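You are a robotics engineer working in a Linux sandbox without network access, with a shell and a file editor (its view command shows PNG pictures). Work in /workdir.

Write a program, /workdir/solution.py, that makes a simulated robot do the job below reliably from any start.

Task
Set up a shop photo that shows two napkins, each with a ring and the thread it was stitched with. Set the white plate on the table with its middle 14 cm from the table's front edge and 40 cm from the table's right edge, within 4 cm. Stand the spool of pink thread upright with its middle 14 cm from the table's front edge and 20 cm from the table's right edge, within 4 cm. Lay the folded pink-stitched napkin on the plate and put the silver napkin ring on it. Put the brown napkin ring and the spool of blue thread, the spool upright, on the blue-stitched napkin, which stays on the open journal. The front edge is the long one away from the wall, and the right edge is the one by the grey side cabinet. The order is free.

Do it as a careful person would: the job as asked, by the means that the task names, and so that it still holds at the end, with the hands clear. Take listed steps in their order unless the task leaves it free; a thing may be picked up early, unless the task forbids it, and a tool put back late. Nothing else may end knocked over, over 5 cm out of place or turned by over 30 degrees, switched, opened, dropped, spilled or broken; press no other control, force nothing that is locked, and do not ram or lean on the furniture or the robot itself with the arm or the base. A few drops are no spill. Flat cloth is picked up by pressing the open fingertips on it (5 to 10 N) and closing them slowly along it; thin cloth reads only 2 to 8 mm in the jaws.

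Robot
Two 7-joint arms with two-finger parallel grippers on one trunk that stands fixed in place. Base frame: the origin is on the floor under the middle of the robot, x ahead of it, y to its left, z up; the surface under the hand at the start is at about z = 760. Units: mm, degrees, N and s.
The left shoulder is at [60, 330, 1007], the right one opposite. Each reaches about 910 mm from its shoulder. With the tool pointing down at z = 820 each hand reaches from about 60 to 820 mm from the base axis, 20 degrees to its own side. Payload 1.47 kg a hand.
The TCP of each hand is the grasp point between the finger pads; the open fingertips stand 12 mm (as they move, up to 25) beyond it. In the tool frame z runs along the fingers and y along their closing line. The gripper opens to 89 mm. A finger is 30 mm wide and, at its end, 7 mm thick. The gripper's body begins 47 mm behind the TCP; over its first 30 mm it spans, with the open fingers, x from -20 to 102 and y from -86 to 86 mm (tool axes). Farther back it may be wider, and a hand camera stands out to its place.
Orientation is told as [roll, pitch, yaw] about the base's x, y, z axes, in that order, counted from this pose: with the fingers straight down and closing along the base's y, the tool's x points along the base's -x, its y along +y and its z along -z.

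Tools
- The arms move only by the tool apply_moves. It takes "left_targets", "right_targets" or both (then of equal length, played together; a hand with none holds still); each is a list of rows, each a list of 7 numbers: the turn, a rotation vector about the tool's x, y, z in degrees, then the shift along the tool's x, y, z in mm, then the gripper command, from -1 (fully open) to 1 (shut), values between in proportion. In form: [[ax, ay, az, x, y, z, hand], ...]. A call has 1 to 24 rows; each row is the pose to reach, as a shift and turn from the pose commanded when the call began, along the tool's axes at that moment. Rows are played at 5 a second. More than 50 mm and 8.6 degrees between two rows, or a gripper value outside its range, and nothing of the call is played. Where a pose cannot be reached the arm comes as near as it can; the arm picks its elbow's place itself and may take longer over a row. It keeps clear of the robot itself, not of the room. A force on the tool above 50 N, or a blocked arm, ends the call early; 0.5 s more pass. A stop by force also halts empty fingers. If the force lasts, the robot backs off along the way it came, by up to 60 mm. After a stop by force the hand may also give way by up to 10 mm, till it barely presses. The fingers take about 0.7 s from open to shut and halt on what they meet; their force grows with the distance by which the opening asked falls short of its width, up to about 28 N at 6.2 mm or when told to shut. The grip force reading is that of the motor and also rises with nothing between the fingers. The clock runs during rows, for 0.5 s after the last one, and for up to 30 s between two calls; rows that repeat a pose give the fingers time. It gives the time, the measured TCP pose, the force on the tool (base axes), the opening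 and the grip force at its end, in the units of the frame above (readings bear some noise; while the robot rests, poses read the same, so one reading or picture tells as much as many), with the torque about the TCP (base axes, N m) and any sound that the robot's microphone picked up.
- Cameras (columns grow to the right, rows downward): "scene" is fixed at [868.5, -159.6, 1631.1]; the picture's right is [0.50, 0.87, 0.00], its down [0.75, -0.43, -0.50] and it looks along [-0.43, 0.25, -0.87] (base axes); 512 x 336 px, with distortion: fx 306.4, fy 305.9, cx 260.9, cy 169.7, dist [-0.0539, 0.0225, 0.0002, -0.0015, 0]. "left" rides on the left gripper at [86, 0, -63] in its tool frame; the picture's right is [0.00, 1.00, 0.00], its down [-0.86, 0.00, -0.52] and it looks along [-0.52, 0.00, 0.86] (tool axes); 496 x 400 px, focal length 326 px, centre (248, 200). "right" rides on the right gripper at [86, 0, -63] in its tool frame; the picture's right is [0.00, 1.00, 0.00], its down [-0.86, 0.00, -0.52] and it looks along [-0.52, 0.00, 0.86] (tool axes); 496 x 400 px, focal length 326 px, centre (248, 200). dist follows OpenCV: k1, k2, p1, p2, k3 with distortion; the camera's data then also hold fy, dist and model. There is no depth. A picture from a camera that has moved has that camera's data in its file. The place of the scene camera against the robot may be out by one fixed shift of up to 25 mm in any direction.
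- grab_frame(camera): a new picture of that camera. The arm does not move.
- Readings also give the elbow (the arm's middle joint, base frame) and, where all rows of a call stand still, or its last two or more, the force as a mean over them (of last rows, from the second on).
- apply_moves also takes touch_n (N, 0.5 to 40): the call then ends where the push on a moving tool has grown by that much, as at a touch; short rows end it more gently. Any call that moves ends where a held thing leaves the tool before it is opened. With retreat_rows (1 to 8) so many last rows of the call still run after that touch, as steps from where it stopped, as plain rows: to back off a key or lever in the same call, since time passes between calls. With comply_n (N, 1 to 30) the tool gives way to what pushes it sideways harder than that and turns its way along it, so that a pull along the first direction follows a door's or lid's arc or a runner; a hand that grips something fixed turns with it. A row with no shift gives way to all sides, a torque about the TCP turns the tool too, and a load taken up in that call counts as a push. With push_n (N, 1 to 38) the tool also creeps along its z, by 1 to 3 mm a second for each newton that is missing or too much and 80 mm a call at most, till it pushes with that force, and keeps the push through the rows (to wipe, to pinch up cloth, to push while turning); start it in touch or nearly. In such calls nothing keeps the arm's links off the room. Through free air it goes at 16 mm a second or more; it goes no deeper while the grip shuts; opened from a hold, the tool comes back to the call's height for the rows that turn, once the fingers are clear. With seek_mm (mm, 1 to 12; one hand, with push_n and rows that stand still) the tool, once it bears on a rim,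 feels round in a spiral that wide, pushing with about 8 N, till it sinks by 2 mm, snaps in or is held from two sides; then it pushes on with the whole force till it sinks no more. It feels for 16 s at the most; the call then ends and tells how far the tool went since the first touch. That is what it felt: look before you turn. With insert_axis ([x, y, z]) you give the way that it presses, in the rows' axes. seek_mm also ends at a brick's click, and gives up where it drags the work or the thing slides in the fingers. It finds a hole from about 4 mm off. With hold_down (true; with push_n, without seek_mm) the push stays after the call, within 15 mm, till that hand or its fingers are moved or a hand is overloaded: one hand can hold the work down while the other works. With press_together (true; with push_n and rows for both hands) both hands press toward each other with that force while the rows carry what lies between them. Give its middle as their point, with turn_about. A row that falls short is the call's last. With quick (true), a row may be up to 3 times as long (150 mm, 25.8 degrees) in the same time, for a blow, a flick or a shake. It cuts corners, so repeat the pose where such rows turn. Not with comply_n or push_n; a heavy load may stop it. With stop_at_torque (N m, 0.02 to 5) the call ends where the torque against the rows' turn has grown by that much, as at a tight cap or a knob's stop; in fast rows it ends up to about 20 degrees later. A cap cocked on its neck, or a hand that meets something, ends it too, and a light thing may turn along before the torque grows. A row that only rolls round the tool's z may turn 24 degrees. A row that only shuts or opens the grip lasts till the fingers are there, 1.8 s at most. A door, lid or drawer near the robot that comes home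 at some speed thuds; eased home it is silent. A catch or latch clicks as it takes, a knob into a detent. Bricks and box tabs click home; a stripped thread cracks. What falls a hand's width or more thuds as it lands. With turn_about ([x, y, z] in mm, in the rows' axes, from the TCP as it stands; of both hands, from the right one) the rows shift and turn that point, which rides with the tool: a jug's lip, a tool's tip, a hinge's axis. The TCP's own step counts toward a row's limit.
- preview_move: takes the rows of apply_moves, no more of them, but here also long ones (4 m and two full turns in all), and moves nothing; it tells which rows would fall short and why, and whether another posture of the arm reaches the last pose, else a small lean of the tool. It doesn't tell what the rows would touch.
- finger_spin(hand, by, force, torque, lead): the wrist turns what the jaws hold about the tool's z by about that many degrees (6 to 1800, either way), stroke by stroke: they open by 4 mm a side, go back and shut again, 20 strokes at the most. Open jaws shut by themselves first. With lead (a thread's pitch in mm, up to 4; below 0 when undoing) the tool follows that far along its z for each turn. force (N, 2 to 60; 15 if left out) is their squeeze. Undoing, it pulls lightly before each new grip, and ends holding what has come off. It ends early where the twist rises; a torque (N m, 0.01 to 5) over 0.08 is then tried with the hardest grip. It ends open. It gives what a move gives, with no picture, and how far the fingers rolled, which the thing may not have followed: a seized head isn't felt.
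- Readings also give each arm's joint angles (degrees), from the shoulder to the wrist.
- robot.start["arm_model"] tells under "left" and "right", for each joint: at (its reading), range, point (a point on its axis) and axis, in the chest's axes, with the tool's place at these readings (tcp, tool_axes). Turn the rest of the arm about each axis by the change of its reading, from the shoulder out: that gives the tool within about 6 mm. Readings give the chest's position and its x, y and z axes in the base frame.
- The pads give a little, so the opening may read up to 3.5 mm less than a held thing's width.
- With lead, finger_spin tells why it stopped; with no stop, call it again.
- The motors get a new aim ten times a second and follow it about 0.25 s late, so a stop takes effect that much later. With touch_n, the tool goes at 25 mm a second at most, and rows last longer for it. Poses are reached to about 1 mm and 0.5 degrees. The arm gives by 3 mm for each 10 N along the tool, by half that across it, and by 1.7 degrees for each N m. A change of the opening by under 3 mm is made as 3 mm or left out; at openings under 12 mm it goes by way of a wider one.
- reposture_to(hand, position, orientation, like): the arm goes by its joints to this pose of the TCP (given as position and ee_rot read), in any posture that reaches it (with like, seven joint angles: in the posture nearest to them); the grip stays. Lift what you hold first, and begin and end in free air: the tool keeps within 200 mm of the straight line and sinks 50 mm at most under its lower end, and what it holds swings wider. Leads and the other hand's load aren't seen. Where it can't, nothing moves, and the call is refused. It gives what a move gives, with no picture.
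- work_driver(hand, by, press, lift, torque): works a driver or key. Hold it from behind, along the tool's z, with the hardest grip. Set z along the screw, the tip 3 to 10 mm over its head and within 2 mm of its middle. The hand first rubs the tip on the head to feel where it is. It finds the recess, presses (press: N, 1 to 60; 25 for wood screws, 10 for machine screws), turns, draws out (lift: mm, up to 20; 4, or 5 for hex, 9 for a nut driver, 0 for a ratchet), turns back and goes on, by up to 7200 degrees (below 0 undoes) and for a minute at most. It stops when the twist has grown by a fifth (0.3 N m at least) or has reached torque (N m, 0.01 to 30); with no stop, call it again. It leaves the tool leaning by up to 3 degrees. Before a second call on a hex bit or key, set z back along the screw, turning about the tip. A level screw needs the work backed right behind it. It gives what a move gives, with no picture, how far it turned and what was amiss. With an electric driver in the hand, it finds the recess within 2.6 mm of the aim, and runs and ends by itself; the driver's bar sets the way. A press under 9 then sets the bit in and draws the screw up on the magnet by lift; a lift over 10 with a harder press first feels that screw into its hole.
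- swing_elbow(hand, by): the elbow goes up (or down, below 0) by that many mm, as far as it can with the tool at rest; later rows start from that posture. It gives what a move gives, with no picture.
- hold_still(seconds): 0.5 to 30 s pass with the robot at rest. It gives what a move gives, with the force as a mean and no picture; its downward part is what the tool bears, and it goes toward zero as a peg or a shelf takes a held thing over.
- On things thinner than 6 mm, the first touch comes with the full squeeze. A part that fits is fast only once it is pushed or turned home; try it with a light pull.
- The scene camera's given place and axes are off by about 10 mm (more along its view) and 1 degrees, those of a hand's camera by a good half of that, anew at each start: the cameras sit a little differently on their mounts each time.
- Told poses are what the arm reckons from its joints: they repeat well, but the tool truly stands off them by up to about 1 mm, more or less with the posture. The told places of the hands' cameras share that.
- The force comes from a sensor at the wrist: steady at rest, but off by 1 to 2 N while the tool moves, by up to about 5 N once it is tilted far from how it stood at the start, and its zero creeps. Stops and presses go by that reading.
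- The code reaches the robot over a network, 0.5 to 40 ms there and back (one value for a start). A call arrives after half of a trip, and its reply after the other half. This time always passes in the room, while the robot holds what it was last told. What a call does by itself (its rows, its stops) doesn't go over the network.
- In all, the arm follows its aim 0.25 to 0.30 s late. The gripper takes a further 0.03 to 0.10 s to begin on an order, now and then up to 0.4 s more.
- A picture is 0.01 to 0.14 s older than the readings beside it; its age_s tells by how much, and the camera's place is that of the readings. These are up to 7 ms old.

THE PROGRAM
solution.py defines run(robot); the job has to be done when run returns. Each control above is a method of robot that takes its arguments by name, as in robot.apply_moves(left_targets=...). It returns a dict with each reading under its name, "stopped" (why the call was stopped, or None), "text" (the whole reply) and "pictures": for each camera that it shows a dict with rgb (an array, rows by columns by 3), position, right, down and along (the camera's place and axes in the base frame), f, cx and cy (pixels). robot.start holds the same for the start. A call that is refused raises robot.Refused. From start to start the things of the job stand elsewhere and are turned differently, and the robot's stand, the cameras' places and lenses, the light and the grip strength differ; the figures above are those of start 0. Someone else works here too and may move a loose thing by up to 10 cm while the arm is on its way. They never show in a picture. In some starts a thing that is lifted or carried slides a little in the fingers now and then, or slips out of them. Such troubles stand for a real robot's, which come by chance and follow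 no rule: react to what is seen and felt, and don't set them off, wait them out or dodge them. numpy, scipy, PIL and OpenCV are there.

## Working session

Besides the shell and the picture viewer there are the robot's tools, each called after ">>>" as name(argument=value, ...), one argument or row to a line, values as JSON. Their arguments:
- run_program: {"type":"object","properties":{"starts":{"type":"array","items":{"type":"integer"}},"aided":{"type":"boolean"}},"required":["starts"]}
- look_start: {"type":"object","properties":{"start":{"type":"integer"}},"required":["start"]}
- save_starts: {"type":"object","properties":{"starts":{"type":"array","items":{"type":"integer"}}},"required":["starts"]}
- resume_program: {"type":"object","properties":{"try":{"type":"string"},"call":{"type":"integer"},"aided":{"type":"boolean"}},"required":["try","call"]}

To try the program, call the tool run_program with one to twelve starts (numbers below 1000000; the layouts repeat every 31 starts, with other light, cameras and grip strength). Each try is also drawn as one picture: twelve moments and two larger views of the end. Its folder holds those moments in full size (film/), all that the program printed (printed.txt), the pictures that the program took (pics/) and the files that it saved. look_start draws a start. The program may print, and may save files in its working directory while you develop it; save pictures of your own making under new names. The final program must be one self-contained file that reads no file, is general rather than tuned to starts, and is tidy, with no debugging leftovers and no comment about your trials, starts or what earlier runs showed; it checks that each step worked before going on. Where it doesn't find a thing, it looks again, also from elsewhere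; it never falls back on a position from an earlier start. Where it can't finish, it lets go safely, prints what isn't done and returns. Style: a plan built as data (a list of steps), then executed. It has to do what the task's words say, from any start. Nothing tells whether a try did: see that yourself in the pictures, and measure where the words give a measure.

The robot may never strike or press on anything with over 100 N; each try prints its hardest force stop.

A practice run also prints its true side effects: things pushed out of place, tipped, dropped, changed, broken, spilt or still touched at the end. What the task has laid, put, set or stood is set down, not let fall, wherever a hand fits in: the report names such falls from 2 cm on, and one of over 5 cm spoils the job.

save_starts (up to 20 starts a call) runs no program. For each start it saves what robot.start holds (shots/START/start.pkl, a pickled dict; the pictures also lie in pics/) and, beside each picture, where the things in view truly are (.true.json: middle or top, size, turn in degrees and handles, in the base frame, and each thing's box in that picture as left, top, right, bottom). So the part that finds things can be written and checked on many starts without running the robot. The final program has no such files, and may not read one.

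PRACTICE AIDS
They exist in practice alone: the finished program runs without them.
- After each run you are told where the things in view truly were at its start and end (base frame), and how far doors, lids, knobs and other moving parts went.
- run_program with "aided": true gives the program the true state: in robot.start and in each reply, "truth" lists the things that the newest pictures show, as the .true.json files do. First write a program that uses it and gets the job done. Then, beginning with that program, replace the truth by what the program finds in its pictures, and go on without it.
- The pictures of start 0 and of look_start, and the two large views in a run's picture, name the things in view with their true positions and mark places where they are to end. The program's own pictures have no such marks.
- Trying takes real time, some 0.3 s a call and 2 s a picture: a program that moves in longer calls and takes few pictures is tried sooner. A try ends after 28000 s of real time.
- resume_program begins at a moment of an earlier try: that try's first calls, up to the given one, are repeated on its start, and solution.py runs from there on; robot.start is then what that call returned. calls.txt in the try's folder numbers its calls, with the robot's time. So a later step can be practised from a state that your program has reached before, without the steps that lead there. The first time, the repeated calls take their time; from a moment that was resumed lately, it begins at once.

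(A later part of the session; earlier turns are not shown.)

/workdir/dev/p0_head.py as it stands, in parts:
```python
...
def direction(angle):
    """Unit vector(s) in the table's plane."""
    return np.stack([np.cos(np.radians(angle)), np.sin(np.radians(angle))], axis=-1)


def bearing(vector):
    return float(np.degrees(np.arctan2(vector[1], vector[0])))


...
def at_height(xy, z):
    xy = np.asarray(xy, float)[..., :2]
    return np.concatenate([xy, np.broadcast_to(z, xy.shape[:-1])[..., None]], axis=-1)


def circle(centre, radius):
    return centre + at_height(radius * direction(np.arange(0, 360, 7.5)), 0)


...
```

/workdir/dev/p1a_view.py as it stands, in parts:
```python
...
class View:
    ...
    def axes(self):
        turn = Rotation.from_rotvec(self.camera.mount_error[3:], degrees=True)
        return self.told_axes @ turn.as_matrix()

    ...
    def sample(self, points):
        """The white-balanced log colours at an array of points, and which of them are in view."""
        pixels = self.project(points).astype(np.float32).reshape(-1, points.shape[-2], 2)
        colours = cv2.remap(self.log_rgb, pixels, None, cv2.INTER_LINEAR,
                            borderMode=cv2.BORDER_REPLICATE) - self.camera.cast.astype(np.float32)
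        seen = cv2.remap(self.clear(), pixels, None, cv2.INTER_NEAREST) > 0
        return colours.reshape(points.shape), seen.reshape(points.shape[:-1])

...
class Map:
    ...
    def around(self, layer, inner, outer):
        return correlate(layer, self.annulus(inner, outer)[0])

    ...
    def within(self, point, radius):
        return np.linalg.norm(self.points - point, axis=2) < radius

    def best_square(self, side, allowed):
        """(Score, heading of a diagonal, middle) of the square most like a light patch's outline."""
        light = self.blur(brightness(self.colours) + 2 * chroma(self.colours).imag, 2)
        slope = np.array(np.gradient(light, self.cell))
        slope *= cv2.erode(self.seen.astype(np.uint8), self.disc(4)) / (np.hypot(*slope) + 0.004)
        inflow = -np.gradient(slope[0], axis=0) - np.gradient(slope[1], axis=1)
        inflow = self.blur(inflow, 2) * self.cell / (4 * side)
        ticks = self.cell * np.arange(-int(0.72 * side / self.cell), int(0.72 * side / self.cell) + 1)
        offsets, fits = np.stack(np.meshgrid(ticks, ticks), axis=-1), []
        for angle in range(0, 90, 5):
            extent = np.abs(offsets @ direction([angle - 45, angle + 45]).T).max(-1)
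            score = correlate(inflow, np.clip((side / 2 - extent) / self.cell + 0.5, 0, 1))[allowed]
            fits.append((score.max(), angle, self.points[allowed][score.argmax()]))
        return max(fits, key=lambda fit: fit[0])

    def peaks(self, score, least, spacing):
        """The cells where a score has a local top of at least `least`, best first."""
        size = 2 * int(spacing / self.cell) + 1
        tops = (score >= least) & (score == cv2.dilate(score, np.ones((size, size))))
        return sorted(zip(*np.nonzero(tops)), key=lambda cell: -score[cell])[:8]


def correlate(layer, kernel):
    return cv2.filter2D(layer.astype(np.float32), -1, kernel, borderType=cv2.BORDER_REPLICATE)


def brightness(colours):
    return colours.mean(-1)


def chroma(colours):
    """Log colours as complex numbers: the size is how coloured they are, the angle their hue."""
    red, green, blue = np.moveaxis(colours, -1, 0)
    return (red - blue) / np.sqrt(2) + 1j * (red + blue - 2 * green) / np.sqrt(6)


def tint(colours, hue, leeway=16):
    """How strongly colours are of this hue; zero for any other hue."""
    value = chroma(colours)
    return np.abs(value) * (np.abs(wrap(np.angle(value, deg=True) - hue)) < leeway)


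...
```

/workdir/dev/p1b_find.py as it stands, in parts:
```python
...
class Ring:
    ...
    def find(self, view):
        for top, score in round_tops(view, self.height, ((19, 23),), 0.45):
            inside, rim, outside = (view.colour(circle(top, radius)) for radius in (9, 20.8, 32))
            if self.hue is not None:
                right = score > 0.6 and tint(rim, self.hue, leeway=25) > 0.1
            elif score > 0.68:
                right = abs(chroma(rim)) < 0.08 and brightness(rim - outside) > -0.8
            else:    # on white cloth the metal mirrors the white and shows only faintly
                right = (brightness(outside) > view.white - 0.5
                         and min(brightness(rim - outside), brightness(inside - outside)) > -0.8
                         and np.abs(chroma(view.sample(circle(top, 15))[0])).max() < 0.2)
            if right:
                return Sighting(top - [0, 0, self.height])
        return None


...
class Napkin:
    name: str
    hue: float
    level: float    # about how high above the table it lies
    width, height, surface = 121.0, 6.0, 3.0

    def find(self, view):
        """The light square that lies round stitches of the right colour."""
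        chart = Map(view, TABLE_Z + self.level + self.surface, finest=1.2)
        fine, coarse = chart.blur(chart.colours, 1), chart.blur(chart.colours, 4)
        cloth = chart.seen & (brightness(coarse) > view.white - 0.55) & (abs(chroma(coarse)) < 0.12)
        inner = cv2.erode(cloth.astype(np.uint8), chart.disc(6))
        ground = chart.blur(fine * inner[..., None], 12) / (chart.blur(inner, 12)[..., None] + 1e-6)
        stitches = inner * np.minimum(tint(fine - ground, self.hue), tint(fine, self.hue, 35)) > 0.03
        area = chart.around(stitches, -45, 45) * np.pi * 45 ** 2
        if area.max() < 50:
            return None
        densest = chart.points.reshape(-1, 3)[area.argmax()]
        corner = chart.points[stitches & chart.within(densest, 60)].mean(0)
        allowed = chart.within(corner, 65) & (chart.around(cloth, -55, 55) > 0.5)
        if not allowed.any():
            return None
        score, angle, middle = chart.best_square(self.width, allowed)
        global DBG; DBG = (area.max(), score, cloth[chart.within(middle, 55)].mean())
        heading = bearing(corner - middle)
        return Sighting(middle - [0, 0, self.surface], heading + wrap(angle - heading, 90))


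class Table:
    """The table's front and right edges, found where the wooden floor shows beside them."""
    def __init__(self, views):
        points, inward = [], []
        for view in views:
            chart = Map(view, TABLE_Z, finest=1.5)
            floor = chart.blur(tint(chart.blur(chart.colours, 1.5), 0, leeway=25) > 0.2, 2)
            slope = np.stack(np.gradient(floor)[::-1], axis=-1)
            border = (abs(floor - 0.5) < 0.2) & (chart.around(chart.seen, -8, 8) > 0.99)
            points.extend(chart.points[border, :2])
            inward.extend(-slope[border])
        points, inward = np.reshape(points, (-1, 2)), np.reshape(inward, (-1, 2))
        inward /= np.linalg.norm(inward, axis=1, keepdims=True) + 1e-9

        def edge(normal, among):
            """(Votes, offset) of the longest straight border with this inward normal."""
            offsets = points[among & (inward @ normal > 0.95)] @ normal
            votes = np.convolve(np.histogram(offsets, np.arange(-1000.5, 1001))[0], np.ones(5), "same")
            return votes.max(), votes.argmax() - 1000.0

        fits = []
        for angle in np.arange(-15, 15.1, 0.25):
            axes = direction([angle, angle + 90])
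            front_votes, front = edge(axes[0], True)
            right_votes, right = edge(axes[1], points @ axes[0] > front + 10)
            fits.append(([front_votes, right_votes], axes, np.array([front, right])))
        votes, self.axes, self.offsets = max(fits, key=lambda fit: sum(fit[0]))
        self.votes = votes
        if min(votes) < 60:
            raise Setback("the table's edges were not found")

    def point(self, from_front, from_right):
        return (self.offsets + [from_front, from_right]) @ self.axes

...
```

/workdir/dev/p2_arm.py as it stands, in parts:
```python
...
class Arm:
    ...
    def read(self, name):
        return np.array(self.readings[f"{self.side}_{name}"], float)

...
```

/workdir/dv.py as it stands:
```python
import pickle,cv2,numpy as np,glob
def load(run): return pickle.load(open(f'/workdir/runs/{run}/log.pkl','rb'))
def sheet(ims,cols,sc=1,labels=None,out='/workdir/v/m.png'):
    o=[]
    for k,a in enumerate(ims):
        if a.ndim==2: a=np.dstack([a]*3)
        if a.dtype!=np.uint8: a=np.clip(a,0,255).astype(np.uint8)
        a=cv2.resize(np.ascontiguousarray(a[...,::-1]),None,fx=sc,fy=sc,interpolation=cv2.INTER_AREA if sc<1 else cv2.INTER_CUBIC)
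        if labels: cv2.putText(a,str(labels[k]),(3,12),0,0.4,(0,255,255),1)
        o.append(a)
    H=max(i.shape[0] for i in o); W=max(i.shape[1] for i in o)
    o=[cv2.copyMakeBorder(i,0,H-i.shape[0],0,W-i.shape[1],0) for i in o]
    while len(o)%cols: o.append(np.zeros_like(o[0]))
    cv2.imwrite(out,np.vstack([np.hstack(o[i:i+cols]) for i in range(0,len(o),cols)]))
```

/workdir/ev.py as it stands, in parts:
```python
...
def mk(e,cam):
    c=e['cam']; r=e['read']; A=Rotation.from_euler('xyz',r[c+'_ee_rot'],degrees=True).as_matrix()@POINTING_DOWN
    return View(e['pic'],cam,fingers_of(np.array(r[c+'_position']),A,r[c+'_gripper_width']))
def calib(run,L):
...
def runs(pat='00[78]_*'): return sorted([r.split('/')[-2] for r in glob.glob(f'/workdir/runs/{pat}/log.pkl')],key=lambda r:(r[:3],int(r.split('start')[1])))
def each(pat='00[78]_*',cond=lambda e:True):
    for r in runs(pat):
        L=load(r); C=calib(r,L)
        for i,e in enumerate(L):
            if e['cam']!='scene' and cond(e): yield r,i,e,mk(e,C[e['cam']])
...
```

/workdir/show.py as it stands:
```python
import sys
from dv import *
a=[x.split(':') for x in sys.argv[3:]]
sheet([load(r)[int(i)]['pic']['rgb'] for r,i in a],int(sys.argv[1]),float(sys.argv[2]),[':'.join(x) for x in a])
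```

View /workdir/v/m.png

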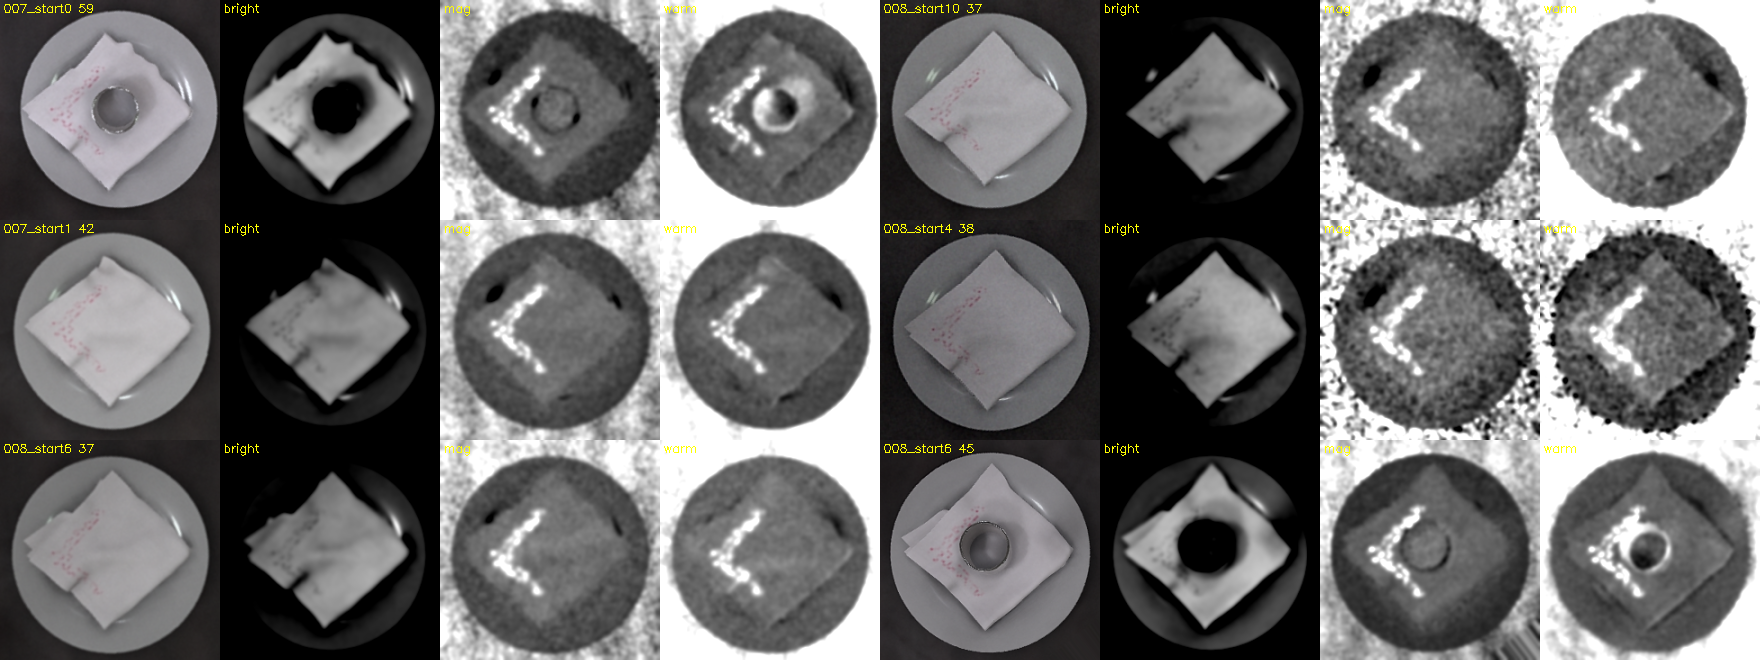

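```bash
cd /workdir && python - <<'E'
s=open('dev/p1a_view.py').read()
a=s.index("    def best_square"); b=s.index("    def peaks")
s=s[:a]+'''    def best_square(self, layer, side, allowed):
        """(Contrast, heading of a diagonal, middle) of the square that stands out most in a layer."""
        ticks = self.cell * np.arange(-int(0.85 * side / self.cell), int(0.85 * side / self.cell) + 1)
        offsets, fits = np.stack(np.meshgrid(ticks, ticks), axis=-1), []
        for angle in range(0, 90, 5):
            depth = side / 2 - np.abs(offsets @ direction([angle - 45, angle + 45]).T).max(-1)
            inner, outer = (np.clip(np.minimum(way * depth, 10 - way * depth), 0, 2) for way in (1, -1))
            score = correlate(layer, inner / inner.sum() - outer / outer.sum())[allowed]
            fits.append((score.max(), angle, self.points[allowed][score.argmax()]))
        return max(fits, key=lambda fit: fit[0])

'''+s[b:]
open('dev/p1a_view.py','w').write(s)
s=open('dev/p1b_find.py').read()
a=s.index("        allowed = chart.within(corner"); b=s.index("        heading = bearing(corner - middle)")
s=s[:a]+'''        allowed = (chart.within(corner, 55) & ~chart.within(corner, 18)
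                   & (chart.around(cloth, -55, 55) > 0.45))
        if not allowed.any():
            return None
        light = brightness(fine) + 2 * chroma(fine).imag
        own = np.percentile(light[cloth & chart.within(densest, 50)], 70)
        likeness = np.where(chart.seen, np.clip(light - own, -0.25, 0), -0.12)
        contrast, angle, middle = chart.best_square(likeness, self.width, allowed)
        global DBG; DBG = (area.max(), contrast, cloth[chart.within(middle, 55)].mean(), view.sample(circle(middle, 60))[1].mean())
'''+s[b:]
s=s.replace("tint(fine, self.hue, 35)","tint(fine, self.hue, 22)").replace("width, height, surface = 121.0","width, height, surface = 120.0")
s=s.replace("0, leeway=25) > 0.2, 2)","0, leeway=25) > 0.115, 2)")
s=s.replace("view.white - 0.5\n","view.white - 0.6\n")
open('dev/p1b_find.py','w').write(s)
E
time python fe.py '00[78]_*' pnap,bnap
cat > t3.py <<'E'
from ev import *
for r in runs():
    L=load(r); o=np.array(L[0]['known']['pnap']['centre'][:2])-[140,660]; out=[]
    for tags in (('survey',),('survey','calib')):
        V=[v for _,i,e,v in each(r,lambda e:e['tag'] in tags)]
        t=time.time(); T=Table(V); out+=[np.array(T.votes),round(bearing(T.axes[0]),2),T.point(140,200)-o-[140,200],round(time.time()-t,2)]
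    print(r,o,*out)
E
python t3.py
```

```text
== pnap full 77 missed 6 err [0.128, 0.315, 0.66, 2.037, 4.238, 5.317, 5.493] all err [0.128, 0.341, 0.771, 2.452, 6.062, 26.22, 80.861] t 0.07
   miss ('007_start3', 62, 'final') 0.21
   miss ('008_start11', 0, 'survey') 0.22
   miss ('008_start11', 33, 'pnap') 0.12
   miss ('008_start11', 34, 'hover pnap') 0.75
   miss ('008_start11', 45, 'after silver') 0.26
   miss ('008_start11', 54, 'final') 0.19
   off ('008_start13', 53, 'after pink') vis 0.23 obl 0.72 err 81 [301. 127. 763.] [74.87  0.01  0.45  0.65]
   off ('008_start10', 53, 'after pink') vis 0.25 obl 0.74 err 31 [405. 178. 763.] [66.24  0.03  0.58  0.38]
   off ('007_start0', 58, 'after pink') vis 0.35 obl 0.62 err 26 [353. 165. 763.] [80.63  0.05  0.53  0.46]
   off ('008_start5', 53, 'after pink') vis 0.25 obl 0.76 err 24 [446. 175. 763.] [83.51  0.04  0.64  0.35]
   off ('007_start2', 58, 'after pink') vis 0.33 obl 0.69 err 18 [459. 179. 763.] [86.39  0.05  0.63  0.38]
   off ('007_start2', 48, 'over silver') vis 0.88 obl 0.64 err 8 [439. 182. 763.] [136.79   0.1    0.88   0.85]
   off ('008_start9', 31, 'hover plate') vis 0.69 obl 1.13 err 7 [351. 414. 763.] [262.06   0.07   0.7    0.58]
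   dbg [[77.755, 84.378, 162.709, 364.634, 448.954, 500.348, 565.334], [0.096, 0.112, 0.13, 0.167, 0.2, 0.213, 0.22], [0.722, 0.8, 0.855, 1.0, 1.0, 1.0, 1.0], [1.0, 1.0, 1.0, 1.0, 1.0, 1.0, 1.0]] [180.0, 180.0, 180.0, 180.0, 185.0, 185.0, 185.0]
== bnap full 52 missed 0 err [0.776, 1.193, 1.461, 2.62, 4.012, 4.771, 5.828] all err [0.357, 0.771, 1.358, 2.686, 4.664, 389.203, 391.611] t 0.06
   off ('008_start5', 1, 'survey') vis 0.00 obl 1.18 err 392 [476.  57. 783.] [51.36  0.07  0.92  1.  ]
   off ('008_start5', 3, 'calib') vis 0.12 obl 0.95 err 391 [475. 100. 783.] [103.67   0.05   0.7    0.46]
   off ('008_start5', 2, 'calib') vis 0.00 obl 0.81 err 389 [478.  71. 783.] [99.35  0.07  0.68  0.73]
   off ('008_start8', 21, 'near blue') vis 0.42 obl 1.17 err 74 [858.  42. 783.] [113.75   0.05   0.86   0.96]
   off ('008_start7', 10, 'calib') vis 0.17 obl 0.89 err 42 [742. 109. 783.] [60.48  0.02  0.46  0.73]
   off ('007_start0', 10, 'calib') vis 0.42 obl 0.70 err 8 [761.  88. 783.] [152.63   0.08   0.45   0.46]
   dbg [[204.466, 207.49, 226.065, 254.863, 276.029, 279.312, 279.341], [0.159, 0.182, 0.185, 0.209, 0.231, 0.233, 0.235], [0.677, 0.682, 0.709, 0.772, 1.0, 1.0, 1.0], [1.0, 1.0, 1.0, 1.0, 1.0, 1.0, 1.0]] [345.0, 345.0, 345.0, 345.0, 345.0, 345.0, 345.0]
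007_start0 [ 205. -200.] [440. 162.] 0.0 [8. 1.] 0.07 [ 403. 1070.] -0.25 [8.02 3.46] 0.22
007_start1 [ 305. -250.] [704. 184.] -0.25 [6.8  3.03] 0.06 [704. 703.] -0.25 [6.8  4.03] 0.2
007_start2 [ 305. -200.] [438. 119.] -0.25 [6.   0.03] 0.06 [ 438. 1158.] -0.25 [6.01 2.03] 0.22
007_start3 [ 255. -249.] [653. 224.] 0.0 [7. 2.] 0.05 [653. 554.] 0.0 [7. 3.] 0.2
008_start4 [ 205. -150.] [378. 271.] 0.0 [9. 2.] 0.06 [ 374. 1482.] -0.25 [8.23 2.46] 0.21
008_start5 [ 305. -200.] [712. 149.] 0.0 [8. 4.] 0.06 [ 699. 1546.] -0.25 [8.02 4.02] 0.24
008_start6 [ 305. -250.] [921. 220.] 0.0 [7. 2.] 0.06 [921. 745.] 0.0 [7. 2.] 0.21
008_start7 [ 205. -150.] [384. 244.] -0.5 [7.47 1.93] 0.06 [ 327. 1855.] 0.0 [10.  2.] 0.22
008_start8 [ 255. -200.] [608. 174.] -0.25 [6.01 1.25] 0.06 [ 608. 1313.] -0.25 [6.01 1.25] 0.24
008_start9 [ 205. -250.] [566. 256.] 0.0 [9. 3.] 0.06 [566. 691.] 0.0 [9. 3.] 0.22
008_start10 [ 255. -200.] [476. 151.] 0.25 [ 9.01 -1.24] 0.06 [456. 832.] 0.0 [ 9. -1.] 0.23
008_start11 [ 255. -250.] [436. 212.] 0.25 [7.21 2.75] 0.05 [436. 589.] 0.25 [7.21 1.75] 0.23
008_start12 [ 205. -150.] [417. 279.] -0.25 [7.22 0.46] 0.06 [ 418. 1294.] 0.0 [8. 2.] 0.24
008_start13 [ 205. -200.] [469. 170.] -0.25 [8.01 1.46] 0.06 [491. 922.] 0.0 [8. 2.] 0.22
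real	0m44.660s
user	1m15.553s
sys	0m3.240s
```

```bash
cd /workdir && python - <<'E'
s=open('dev/p1b_find.py').read()
s=s.replace('''        stitches = inner * np.minimum(tint(fine - ground, self.hue), tint(fine, self.hue, 22)) > 0.03
''','''        stitches = inner * tint(fine - ground, self.hue, leeway=13) > 0.03
        stitches &= abs(chroma(fine)) > abs(chroma(ground))
''')
s=s.replace('''        heading = bearing(corner - middle)
''','''        if contrast < 0.075:
            return None
        heading = bearing(corner - middle)
''')
open('dev/p1b_find.py','w').write(s)
E
time python fe.py '00[78]_*' pnap,bnap
cat > t3.py <<'E'
from ev import *
ims=[];lab=[]
def get(r,i):
    L=load(r); return L[i],mk(L[i],calib(r,L)[L[i]['cam']]),np.array(L[0]['known']['pnap']['centre'][:2])-[140,660]
for r,i,c in (('008_start5',39,(0,0)),('008_start5',38,(0,0)),('008_start6',38,(0,100)),('008_start10',30,(0,250))):
    e,v,o=get(r,i); c=o+c
    t=np.arange(-50,50,.25); P=at_height(np.stack(np.meshgrid(c[0]+t,c[1]+t),-1),760)
    col,seen=v.sample(P); a=1.6*(np.exp(col)-5); a[::8,200]=255; a[200,::8]=255; ims.append(a); lab.append(r)
sheet(ims,4,1,lab)
print({r:[c.cast for c in calib(r,load(r)).values()] for r in ('008_start11','008_start10')})
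E
python t3.py
```

```text
== pnap full 77 missed 0 err [0.128, 0.322, 0.689, 2.037, 4.177, 5.271, 5.493] all err [0.128, 0.34, 0.768, 2.328, 4.869, 6.441, 13.682] t 0.07
   off ('008_start4', 44, 'over silver') vis 0.81 obl 0.73 err 14 [334. 255. 763.] [112.31   0.08   0.68   0.81]
   off ('007_start2', 48, 'over silver') vis 0.88 obl 0.64 err 8 [439. 182. 763.] [241.9    0.1    0.88   0.85]
   dbg [[201.586, 225.028, 308.864, 390.214, 453.632, 496.622, 565.334], [0.096, 0.113, 0.133, 0.171, 0.199, 0.213, 0.22], [0.722, 0.8, 0.857, 1.0, 1.0, 1.0, 1.0], [1.0, 1.0, 1.0, 1.0, 1.0, 1.0, 1.0]] [180.0, 180.0, 180.0, 180.0, 185.0, 185.0, 185.0]
== bnap full 52 missed 0 err [0.776, 1.193, 1.461, 2.62, 4.012, 4.771, 5.828] all err [0.357, 0.769, 1.342, 2.601, 4.32, 51.771, 439.023] t 0.06
   off ('008_start11', 54, 'final') vis 0.00 obl 1.15 err 439 [389. 145. 783.] [89.27  0.09  0.89  1.  ]
   off ('008_start4', 0, 'survey') vis 0.00 obl 0.94 err 253 [633. 358. 783.] [111.03   0.08   1.     0.52]
   off ('007_start0', 10, 'calib') vis 0.42 obl 0.70 err 8 [761.  88. 783.] [152.63   0.08   0.45   0.46]
   dbg [[207.346, 230.5, 243.344, 258.463, 276.173, 280.752, 282.221], [0.159, 0.181, 0.184, 0.209, 0.231, 0.234, 0.235], [0.677, 0.682, 0.709, 0.772, 1.0, 1.0, 1.0], [1.0, 1.0, 1.0, 1.0, 1.0, 1.0, 1.0]] [345.0, 345.0, 345.0, 345.0, 345.0, 345.0, 345.0]
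{'008_start11': [array([ 0.03, -0.02, -0.01], dtype=float32), array([ 0.03, -0.01, -0.02], dtype=float32)], '008_start10': [array([ 0.04, -0.01, -0.02], dtype=float32), array([ 0.02,  0.  , -0.02], dtype=float32)]}
real	0m46.191s
user	1m19.295s
sys	0m2.648s
```

View /workdir/v/m.png

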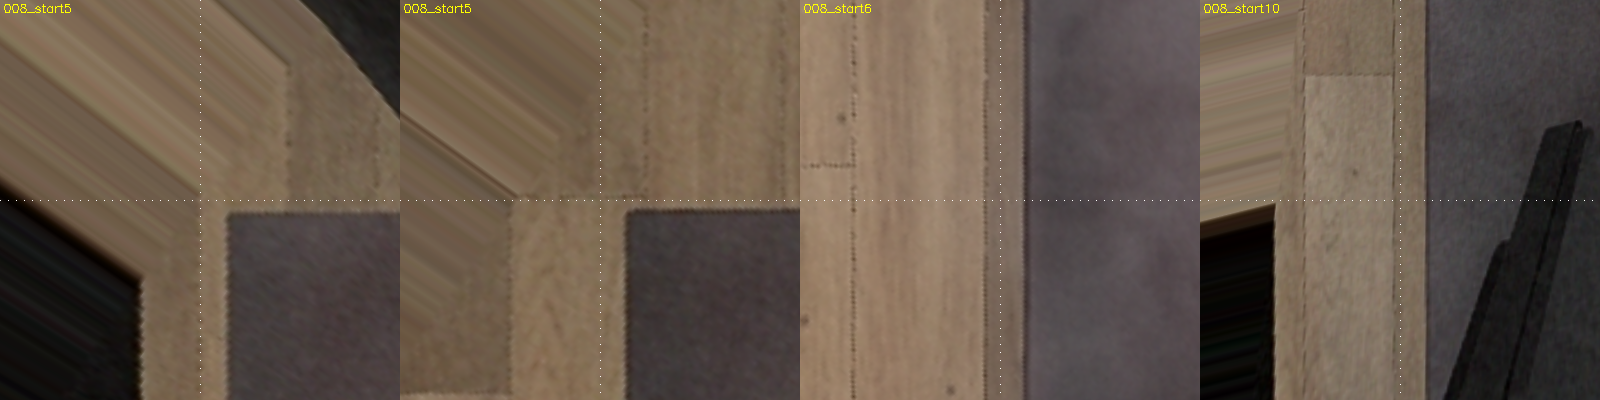

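```bash
cd /workdir && grep -n "TRUE blue\|TRUE pink" runs/008_start{4,7,12}/log.txt | awk 'NR<40' | grep -v "zzz" | cut -c1-150 | awk -F: '!s[$1 substr($3,1,12)]++'; grep -h "pic.*blue" runs/008_start7/log.txt runs/008_start12/log.txt | tr '\n' ';'; python show.py 4 0.8 008_start7:21 008_start7:22 008_start7:23 008_start7:26 008_start12:21 008_start12:22 008_start12:23 008_start12:26; sed -n '/hover brown/,/after brown/p' runs/008_start9/log.txt | cut -c1-220; sed -n '/pinch/,/after silver/p' runs/008_start9/log.txt | cut -c1-200
```

```text
runs/008_start4/log.txt:61:   TRUE blue [764.0, -87.0, 783.0] -> [826.0, -90.0, 783.0] 0 None None
runs/008_start4/log.txt:157:   TRUE pink [575.0, -82.0, 784.0] -> [576.0, -82.0, 836.0] 0 None None
runs/008_start7/log.txt:61:   TRUE blue [694.0, -107.0, 783.0] -> [758.0, -81.0, 783.0] 0 None None
runs/008_start12/log.txt:67:   TRUE blue [673.0, -116.0, 783.0] -> [673.0, -115.0, 836.0] 0 None None
runs/008_start12/log.txt:144:   TRUE pink [548.0, -116.0, 783.0] -> [569.0, -95.0, 783.0] 0 None None
pic 21 left near blue;pic 22 left hover blue;pic 23 left hover blue;pic 24 left down blue;pic 25 left shut blue;pic 26 left lift blue;pic 27 left slipped blue;pic 28 scene slipped blue;pic 21 left near blue;pic 22 left hover blue;pic 23 left down blue;pic 24 left shut blue;pic 25 left lift blue;pic 26 left over blue;pic 27 left set blue;pic 28 left after blue;49.3 hover brown left [462.1, -140.3, 838.9] F [0.0, 0.1, 0.0] w 72.0 0.0  
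pic 14 left hover brown
52.1 down brown left [462.7, -140.1, 789.1] F [0.1, 0.0, -0.1] w 72.0 0.1  
pic 15 left down brown
54.1 shut brown left [462.8, -140.0, 789.2] F [0.2, 0.2, 0.1] w 45.6 8.0  
55.3 shut brown left [462.8, -140.0, 789.3] F [0.1, 0.1, 0.2] w 45.6 25.2  
pic 16 left shut brown
56.7 lift brown left [461.9, -140.7, 838.6] F [0.1, 0.0, -0.4] w 45.6 25.1  
pic 17 left lift brown
   TRUE brown [463.0, -143.0, 774.0] -> [462.0, -143.0, 823.0] 0 None None
59.8 over brown left [765.2, 74.7, 838.6] F [-0.1, 0.2, -0.2] w 45.6 25.6  
pic 18 left over brown
   TRUE brown [462.0, -143.0, 823.0] -> [767.0, 73.0, 823.0] 1 None None
61.2 set brown left [766.2, 74.3, 824.4] F [0.1, 0.2, -0.3] w 45.6 25.7  
63.6 set brown left [766.4, 74.6, 814.4] F [0.1, 0.4, 0.9] w 45.6 25.0 stopped in row 10 (left hand): the force on the tool changed by as much as was asked; the commanded pose now l 
pic 19 left set brown
   TRUE brown [767.0, 73.0, 823.0] -> [768.0, 73.0, 799.0] 0 None None
   TRUE bnap [766.0, 43.0, 785.0] -> [765.0, 40.0, 785.0] None 790.0 0.27
66.1 open brown left [765.9, 74.4, 814.4] F [0.0, 0.2, -0.1] w 61.5 0.1  
67.5 open brown left [765.2, 73.9, 895.4] F [0.0, 0.0, -0.1] w 61.5 0.1  
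68.4 after brown left [767.4, 74.2, 934.6] F [0.2, 0.1, -0.1] w 88.8 0.1  
136.4 pinch left [345.3, 409.9, 774.8] F [-0.1, 0.1, 1.7] w 88.8 0.3 stopped in row 14 (left hand): the force on the tool changed by as much as was asked; the commanded pose now l 
137.8 pinch left [345.2, 410.0, 774.4] F [-0.6, -0.2, 5.8] w 88.8 1.6  
149.4 pinch left [345.6, 410.6, 787.1] F [-0.5, -0.3, 7.9] w 6.9 3.2  
151.6 lift pnap left [344.4, 409.9, 857.2] F [0.0, 0.1, -0.2] w 3.6 27.0  
pic 37 left lift pnap
   TRUE pnap [345.0, 410.0, 762.0] -> [345.0, 410.0, 833.0] None 867.0 0.1
153.8 over pnap left [316.0, 250.7, 860.2] F [0.2, 0.1, -0.2] w 3.6 27.0  
pic 38 left over pnap
   TRUE pnap [345.0, 410.0, 833.0] -> [316.0, 251.0, 835.0] None 869.0 0.1
154.8 over pnap left [316.0, 250.9, 860.2] F [0.2, 0.0, -0.3] w 3.6 26.9  
158.4 lay left [316.5, 251.4, 797.5] F [0.2, 0.0, 0.9] w 3.6 26.9 stopped in row 15 (left hand): the force on the tool changed by as much as was asked; the commanded pose now l 
159.8 lay left [316.7, 251.4, 795.6] F [0.2, 0.2, 2.6] w 3.6 27.0  
169.1 lay left [316.2, 251.0, 780.7] F [-0.4, 0.3, 4.4] w 88.8 0.2  
170.7 lay left [316.4, 250.9, 893.3] F [0.2, 0.0, 0.0] w 88.8 0.2  
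NOREACH [316. 251. 835.] 300 25 0
172.4 pnap left [341.0, 243.2, 1039.2] F [0.1, 0.0, -0.1] w 88.8 0.1  
pic 39 left pnap
   TRUE pnap [316.0, 251.0, 835.0] -> [316.0, 245.0, 770.0] None 781.0 0.25
174.6 hover pnap left [439.6, 460.7, 1007.1] F [-0.1, 0.0, -0.2] w 88.8 0.0  
CARRY silver right 0
177.0 near silver right [290.3, -153.0, 921.6] F [0.3, 0.1, 0.3] w 88.8 0.1  
pic 40 right near silver
178.2 hover silver right [292.0, -153.4, 839.6] F [0.0, 0.3, 0.0] w 72.0 0.1  
pic 41 right hover silver
   TRUE silver [291.0, -153.0, 774.0] -> [313.0, -201.0, 774.0] 0 None None
179.4 hover silver right [312.0, -200.8, 839.0] F [-0.1, 0.5, 0.3] w 72.0 0.1  
pic 42 right hover silver
   TRUE silver [313.0, -201.0, 774.0] -> [319.0, -215.0, 774.0] 0 None None
180.4 hover silver right [319.5, -215.1, 839.5] F [0.0, 0.2, 0.1] w 72.0 0.0  
pic 43 right hover silver
183.5 down silver right [319.2, -214.8, 789.4] F [0.2, 0.3, 0.3] w 72.0 0.1  
pic 44 right down silver
185.5 shut silver right [319.1, -214.8, 789.4] F [0.5, 0.1, 0.3] w 45.3 7.8  
186.7 shut silver right [319.2, -214.8, 789.4] F [0.3, 0.1, 0.6] w 45.3 25.0  
pic 45 right shut silver
188.1 lift silver right [318.9, -215.2, 829.9] F [0.1, 0.5, -0.2] w 45.3 26.1  
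pic 46 right lift silver
   TRUE silver [319.0, -215.0, 774.0] -> [319.0, -215.0, 814.0] 0 None None
191.7 over silver right [315.6, 245.0, 827.4] F [0.2, 0.4, -0.2] w 45.3 25.8  
pic 47 right over silver
   TRUE silver [319.0, -215.0, 814.0] -> [315.0, 245.0, 812.0] 0 None None
193.3 set silver right [316.3, 244.9, 808.6] F [0.3, 0.2, 0.2] w 45.3 25.7  
196.0 set silver right [315.7, 245.6, 797.0] F [-0.2, 0.8, 1.2] w 45.3 25.1 stopped in row 11 (right hand): the force on the tool changed by as much as was asked; the commanded pose now  
pic 48 right set silver
   TRUE silver [315.0, 245.0, 812.0] -> [316.0, 246.0, 782.0] 0 None None
   TRUE pnap [316.0, 245.0, 770.0] -> [327.0, 238.0, 770.0] None 781.0 0.26
198.0 open silver right [315.8, 245.3, 796.9] F [0.1, 0.5, 0.0] w 62.4 0.2  
199.6 open silver right [316.1, 245.6, 895.2] F [0.1, 0.4, 0.2] w 62.4 0.1  
200.8 after silver right [315.6, 244.5, 917.3] F [0.2, 0.4, 0.1] w 88.8 0.1  
```

View /workdir/v/m.png

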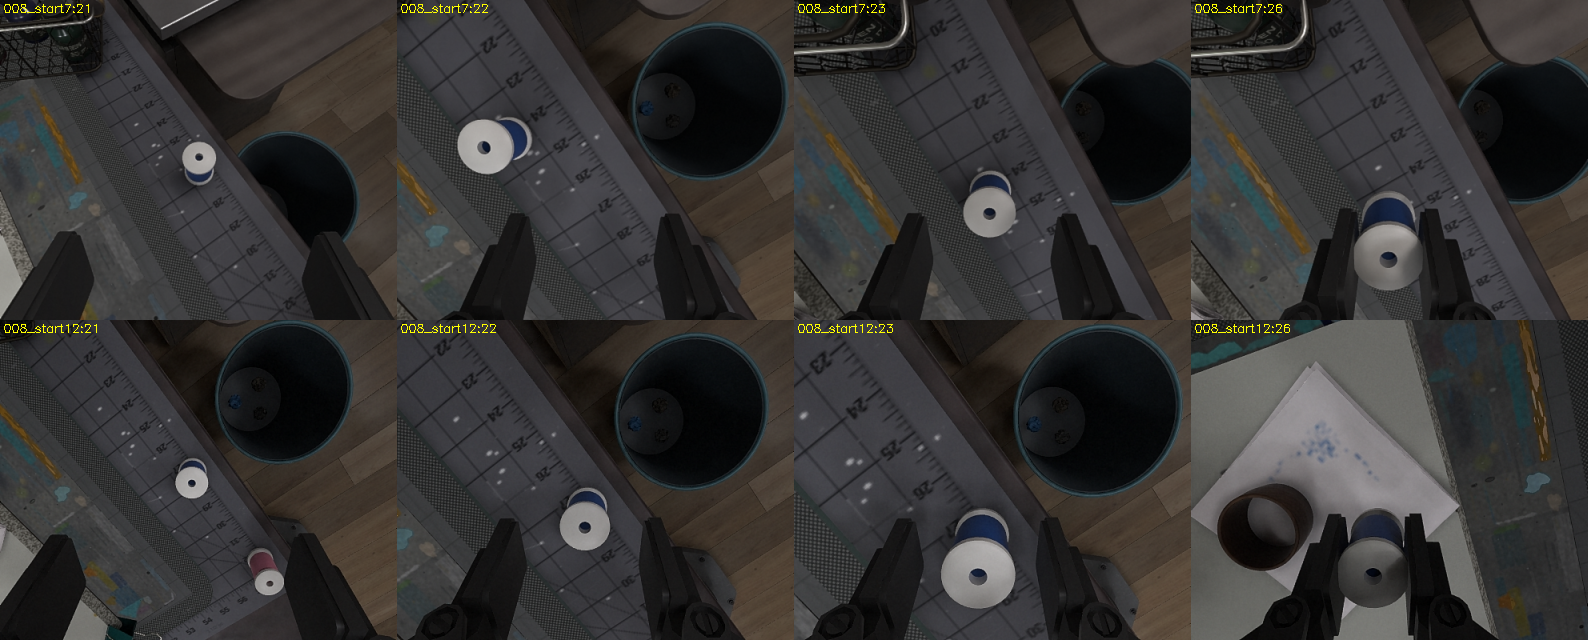

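```bash
cd /workdir && sed -n '/near blue/,/hover plate/p' runs/008_start4/log.txt | cut -c1-200; sed -n '/shut blue/,/hover plate/p' runs/008_start7/log.txt | cut -c1-200; python show.py 4 0.8 008_start4:21 008_start4:22 008_start4:23 008_start4:24 008_start4:26 008_start4:2 008_start7:27 008_start7:28
```

```text
72.0 near blue right [763.8, -87.3, 929.9] F [0.1, -0.6, 0.2] w 88.7 0.1  
pic 21 right near blue
73.2 hover blue right [756.8, -90.0, 848.5] F [0.0, -0.7, 0.4] w 54.1 0.0  
pic 22 right hover blue
   TRUE blue [764.0, -87.0, 783.0] -> [826.0, -90.0, 783.0] 0 None None
74.3 hover blue right [819.1, -92.4, 849.8] F [0.4, -0.3, 0.8] w 54.1 0.1  
pic 23 right hover blue
77.3 down blue right [819.4, -91.6, 798.6] F [0.2, -0.5, 0.7] w 54.1 0.1  
pic 24 right down blue
79.3 shut blue right [819.5, -91.6, 798.7] F [0.2, -0.6, 0.7] w 27.5 8.3  
80.5 shut blue right [819.5, -91.6, 798.7] F [0.0, -0.6, 0.7] w 27.5 26.9  
pic 25 right shut blue
81.9 lift blue right [818.5, -92.3, 852.3] F [0.2, -0.4, 0.5] w 27.5 26.0  
pic 26 right lift blue
   TRUE blue [826.0, -90.0, 783.0] -> [825.0, -91.0, 837.0] 0 None None
84.1 over blue right [745.5, 106.9, 851.3] F [0.3, -0.4, 0.4] w 27.5 26.2  
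pic 27 right over blue
   TRUE blue [825.0, -91.0, 837.0] -> [751.0, 110.0, 836.0] 1 None None
85.7 set blue right [745.1, 104.7, 833.1] F [0.5, -0.5, 0.6] w 27.5 26.4  
88.5 set blue right [745.5, 105.6, 821.4] F [0.4, -0.4, 1.8] w 27.5 27.0 stopped in row 11 (right hand): the force on the tool changed by as much as was asked; the commanded pose now  
pic 28 right set blue
   TRUE blue [751.0, 110.0, 836.0] -> [751.0, 109.0, 806.0] 0 None None
89.8 open blue right [745.0, 106.1, 821.3] F [0.4, -0.6, 0.9] w 44.5 0.1  
91.2 open blue right [744.6, 105.8, 895.1] F [0.3, -0.4, 0.8] w 44.5 0.0  
NOREACH [750.88695942 109.77958452 787.        ] 240 15 0
92.6 after blue right [679.7, 63.9, 907.6] F [0.6, -0.2, 1.6] w 88.7 0.0  
pic 29 right after blue
96.0 after blue right [439.9, -460.1, 1006.0] F [0.0, -0.8, 0.6] w 88.7 0.0  
98.4 plate left [345.5, 144.8, 1002.5] F [-0.1, 0.0, 0.3] w 88.7 0.1  
pic 30 left plate
100.8 hover plate left [372.2, 25.1, 894.8] F [-0.4, -0.1, 0.1] w 59.8 0.1  
77.2 shut blue left [753.0, -78.3, 810.0] F [0.3, -0.2, -0.3] w 27.7 8.2  
78.4 shut blue left [753.0, -78.3, 810.0] F [0.3, -0.2, -0.3] w 27.7 21.4  
pic 25 left shut blue
79.9 lift blue left [750.9, -77.3, 852.7] F [-0.2, -0.1, -0.5] w 27.7 21.4  
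pic 26 left lift blue
   TRUE blue [758.0, -82.0, 784.0] -> [756.0, -80.0, 826.0] 1 None None
80.8 over blue left [753.0, -37.0, 853.4] F [0.1, -0.5, -0.9] w 27.7 21.6  
81.6 over blue left [754.4, -33.3, 853.5] F [-0.1, -0.1, -0.3] w 27.7 20.6  
SETBACK the left hand fell short of its aim
pic 27 left slipped blue
   TRUE blue [756.0, -80.0, 826.0] -> [759.0, -36.0, 827.0] 0 None None
pic 28 scene slipped blue
82.7 slipped blue left [754.5, -33.6, 895.0] F [0.0, 0.1, -0.3] w 27.7 20.7  
84.0 slipped blue left [751.9, -32.5, 902.0] F [0.2, -0.1, -0.5] w 88.8 0.0  
84.8 slipped blue left [751.9, -33.4, 905.0] F [0.0, -0.1, -0.4] w 88.8 0.0  
EXC Setback('the left hand fell short of its aim')
```

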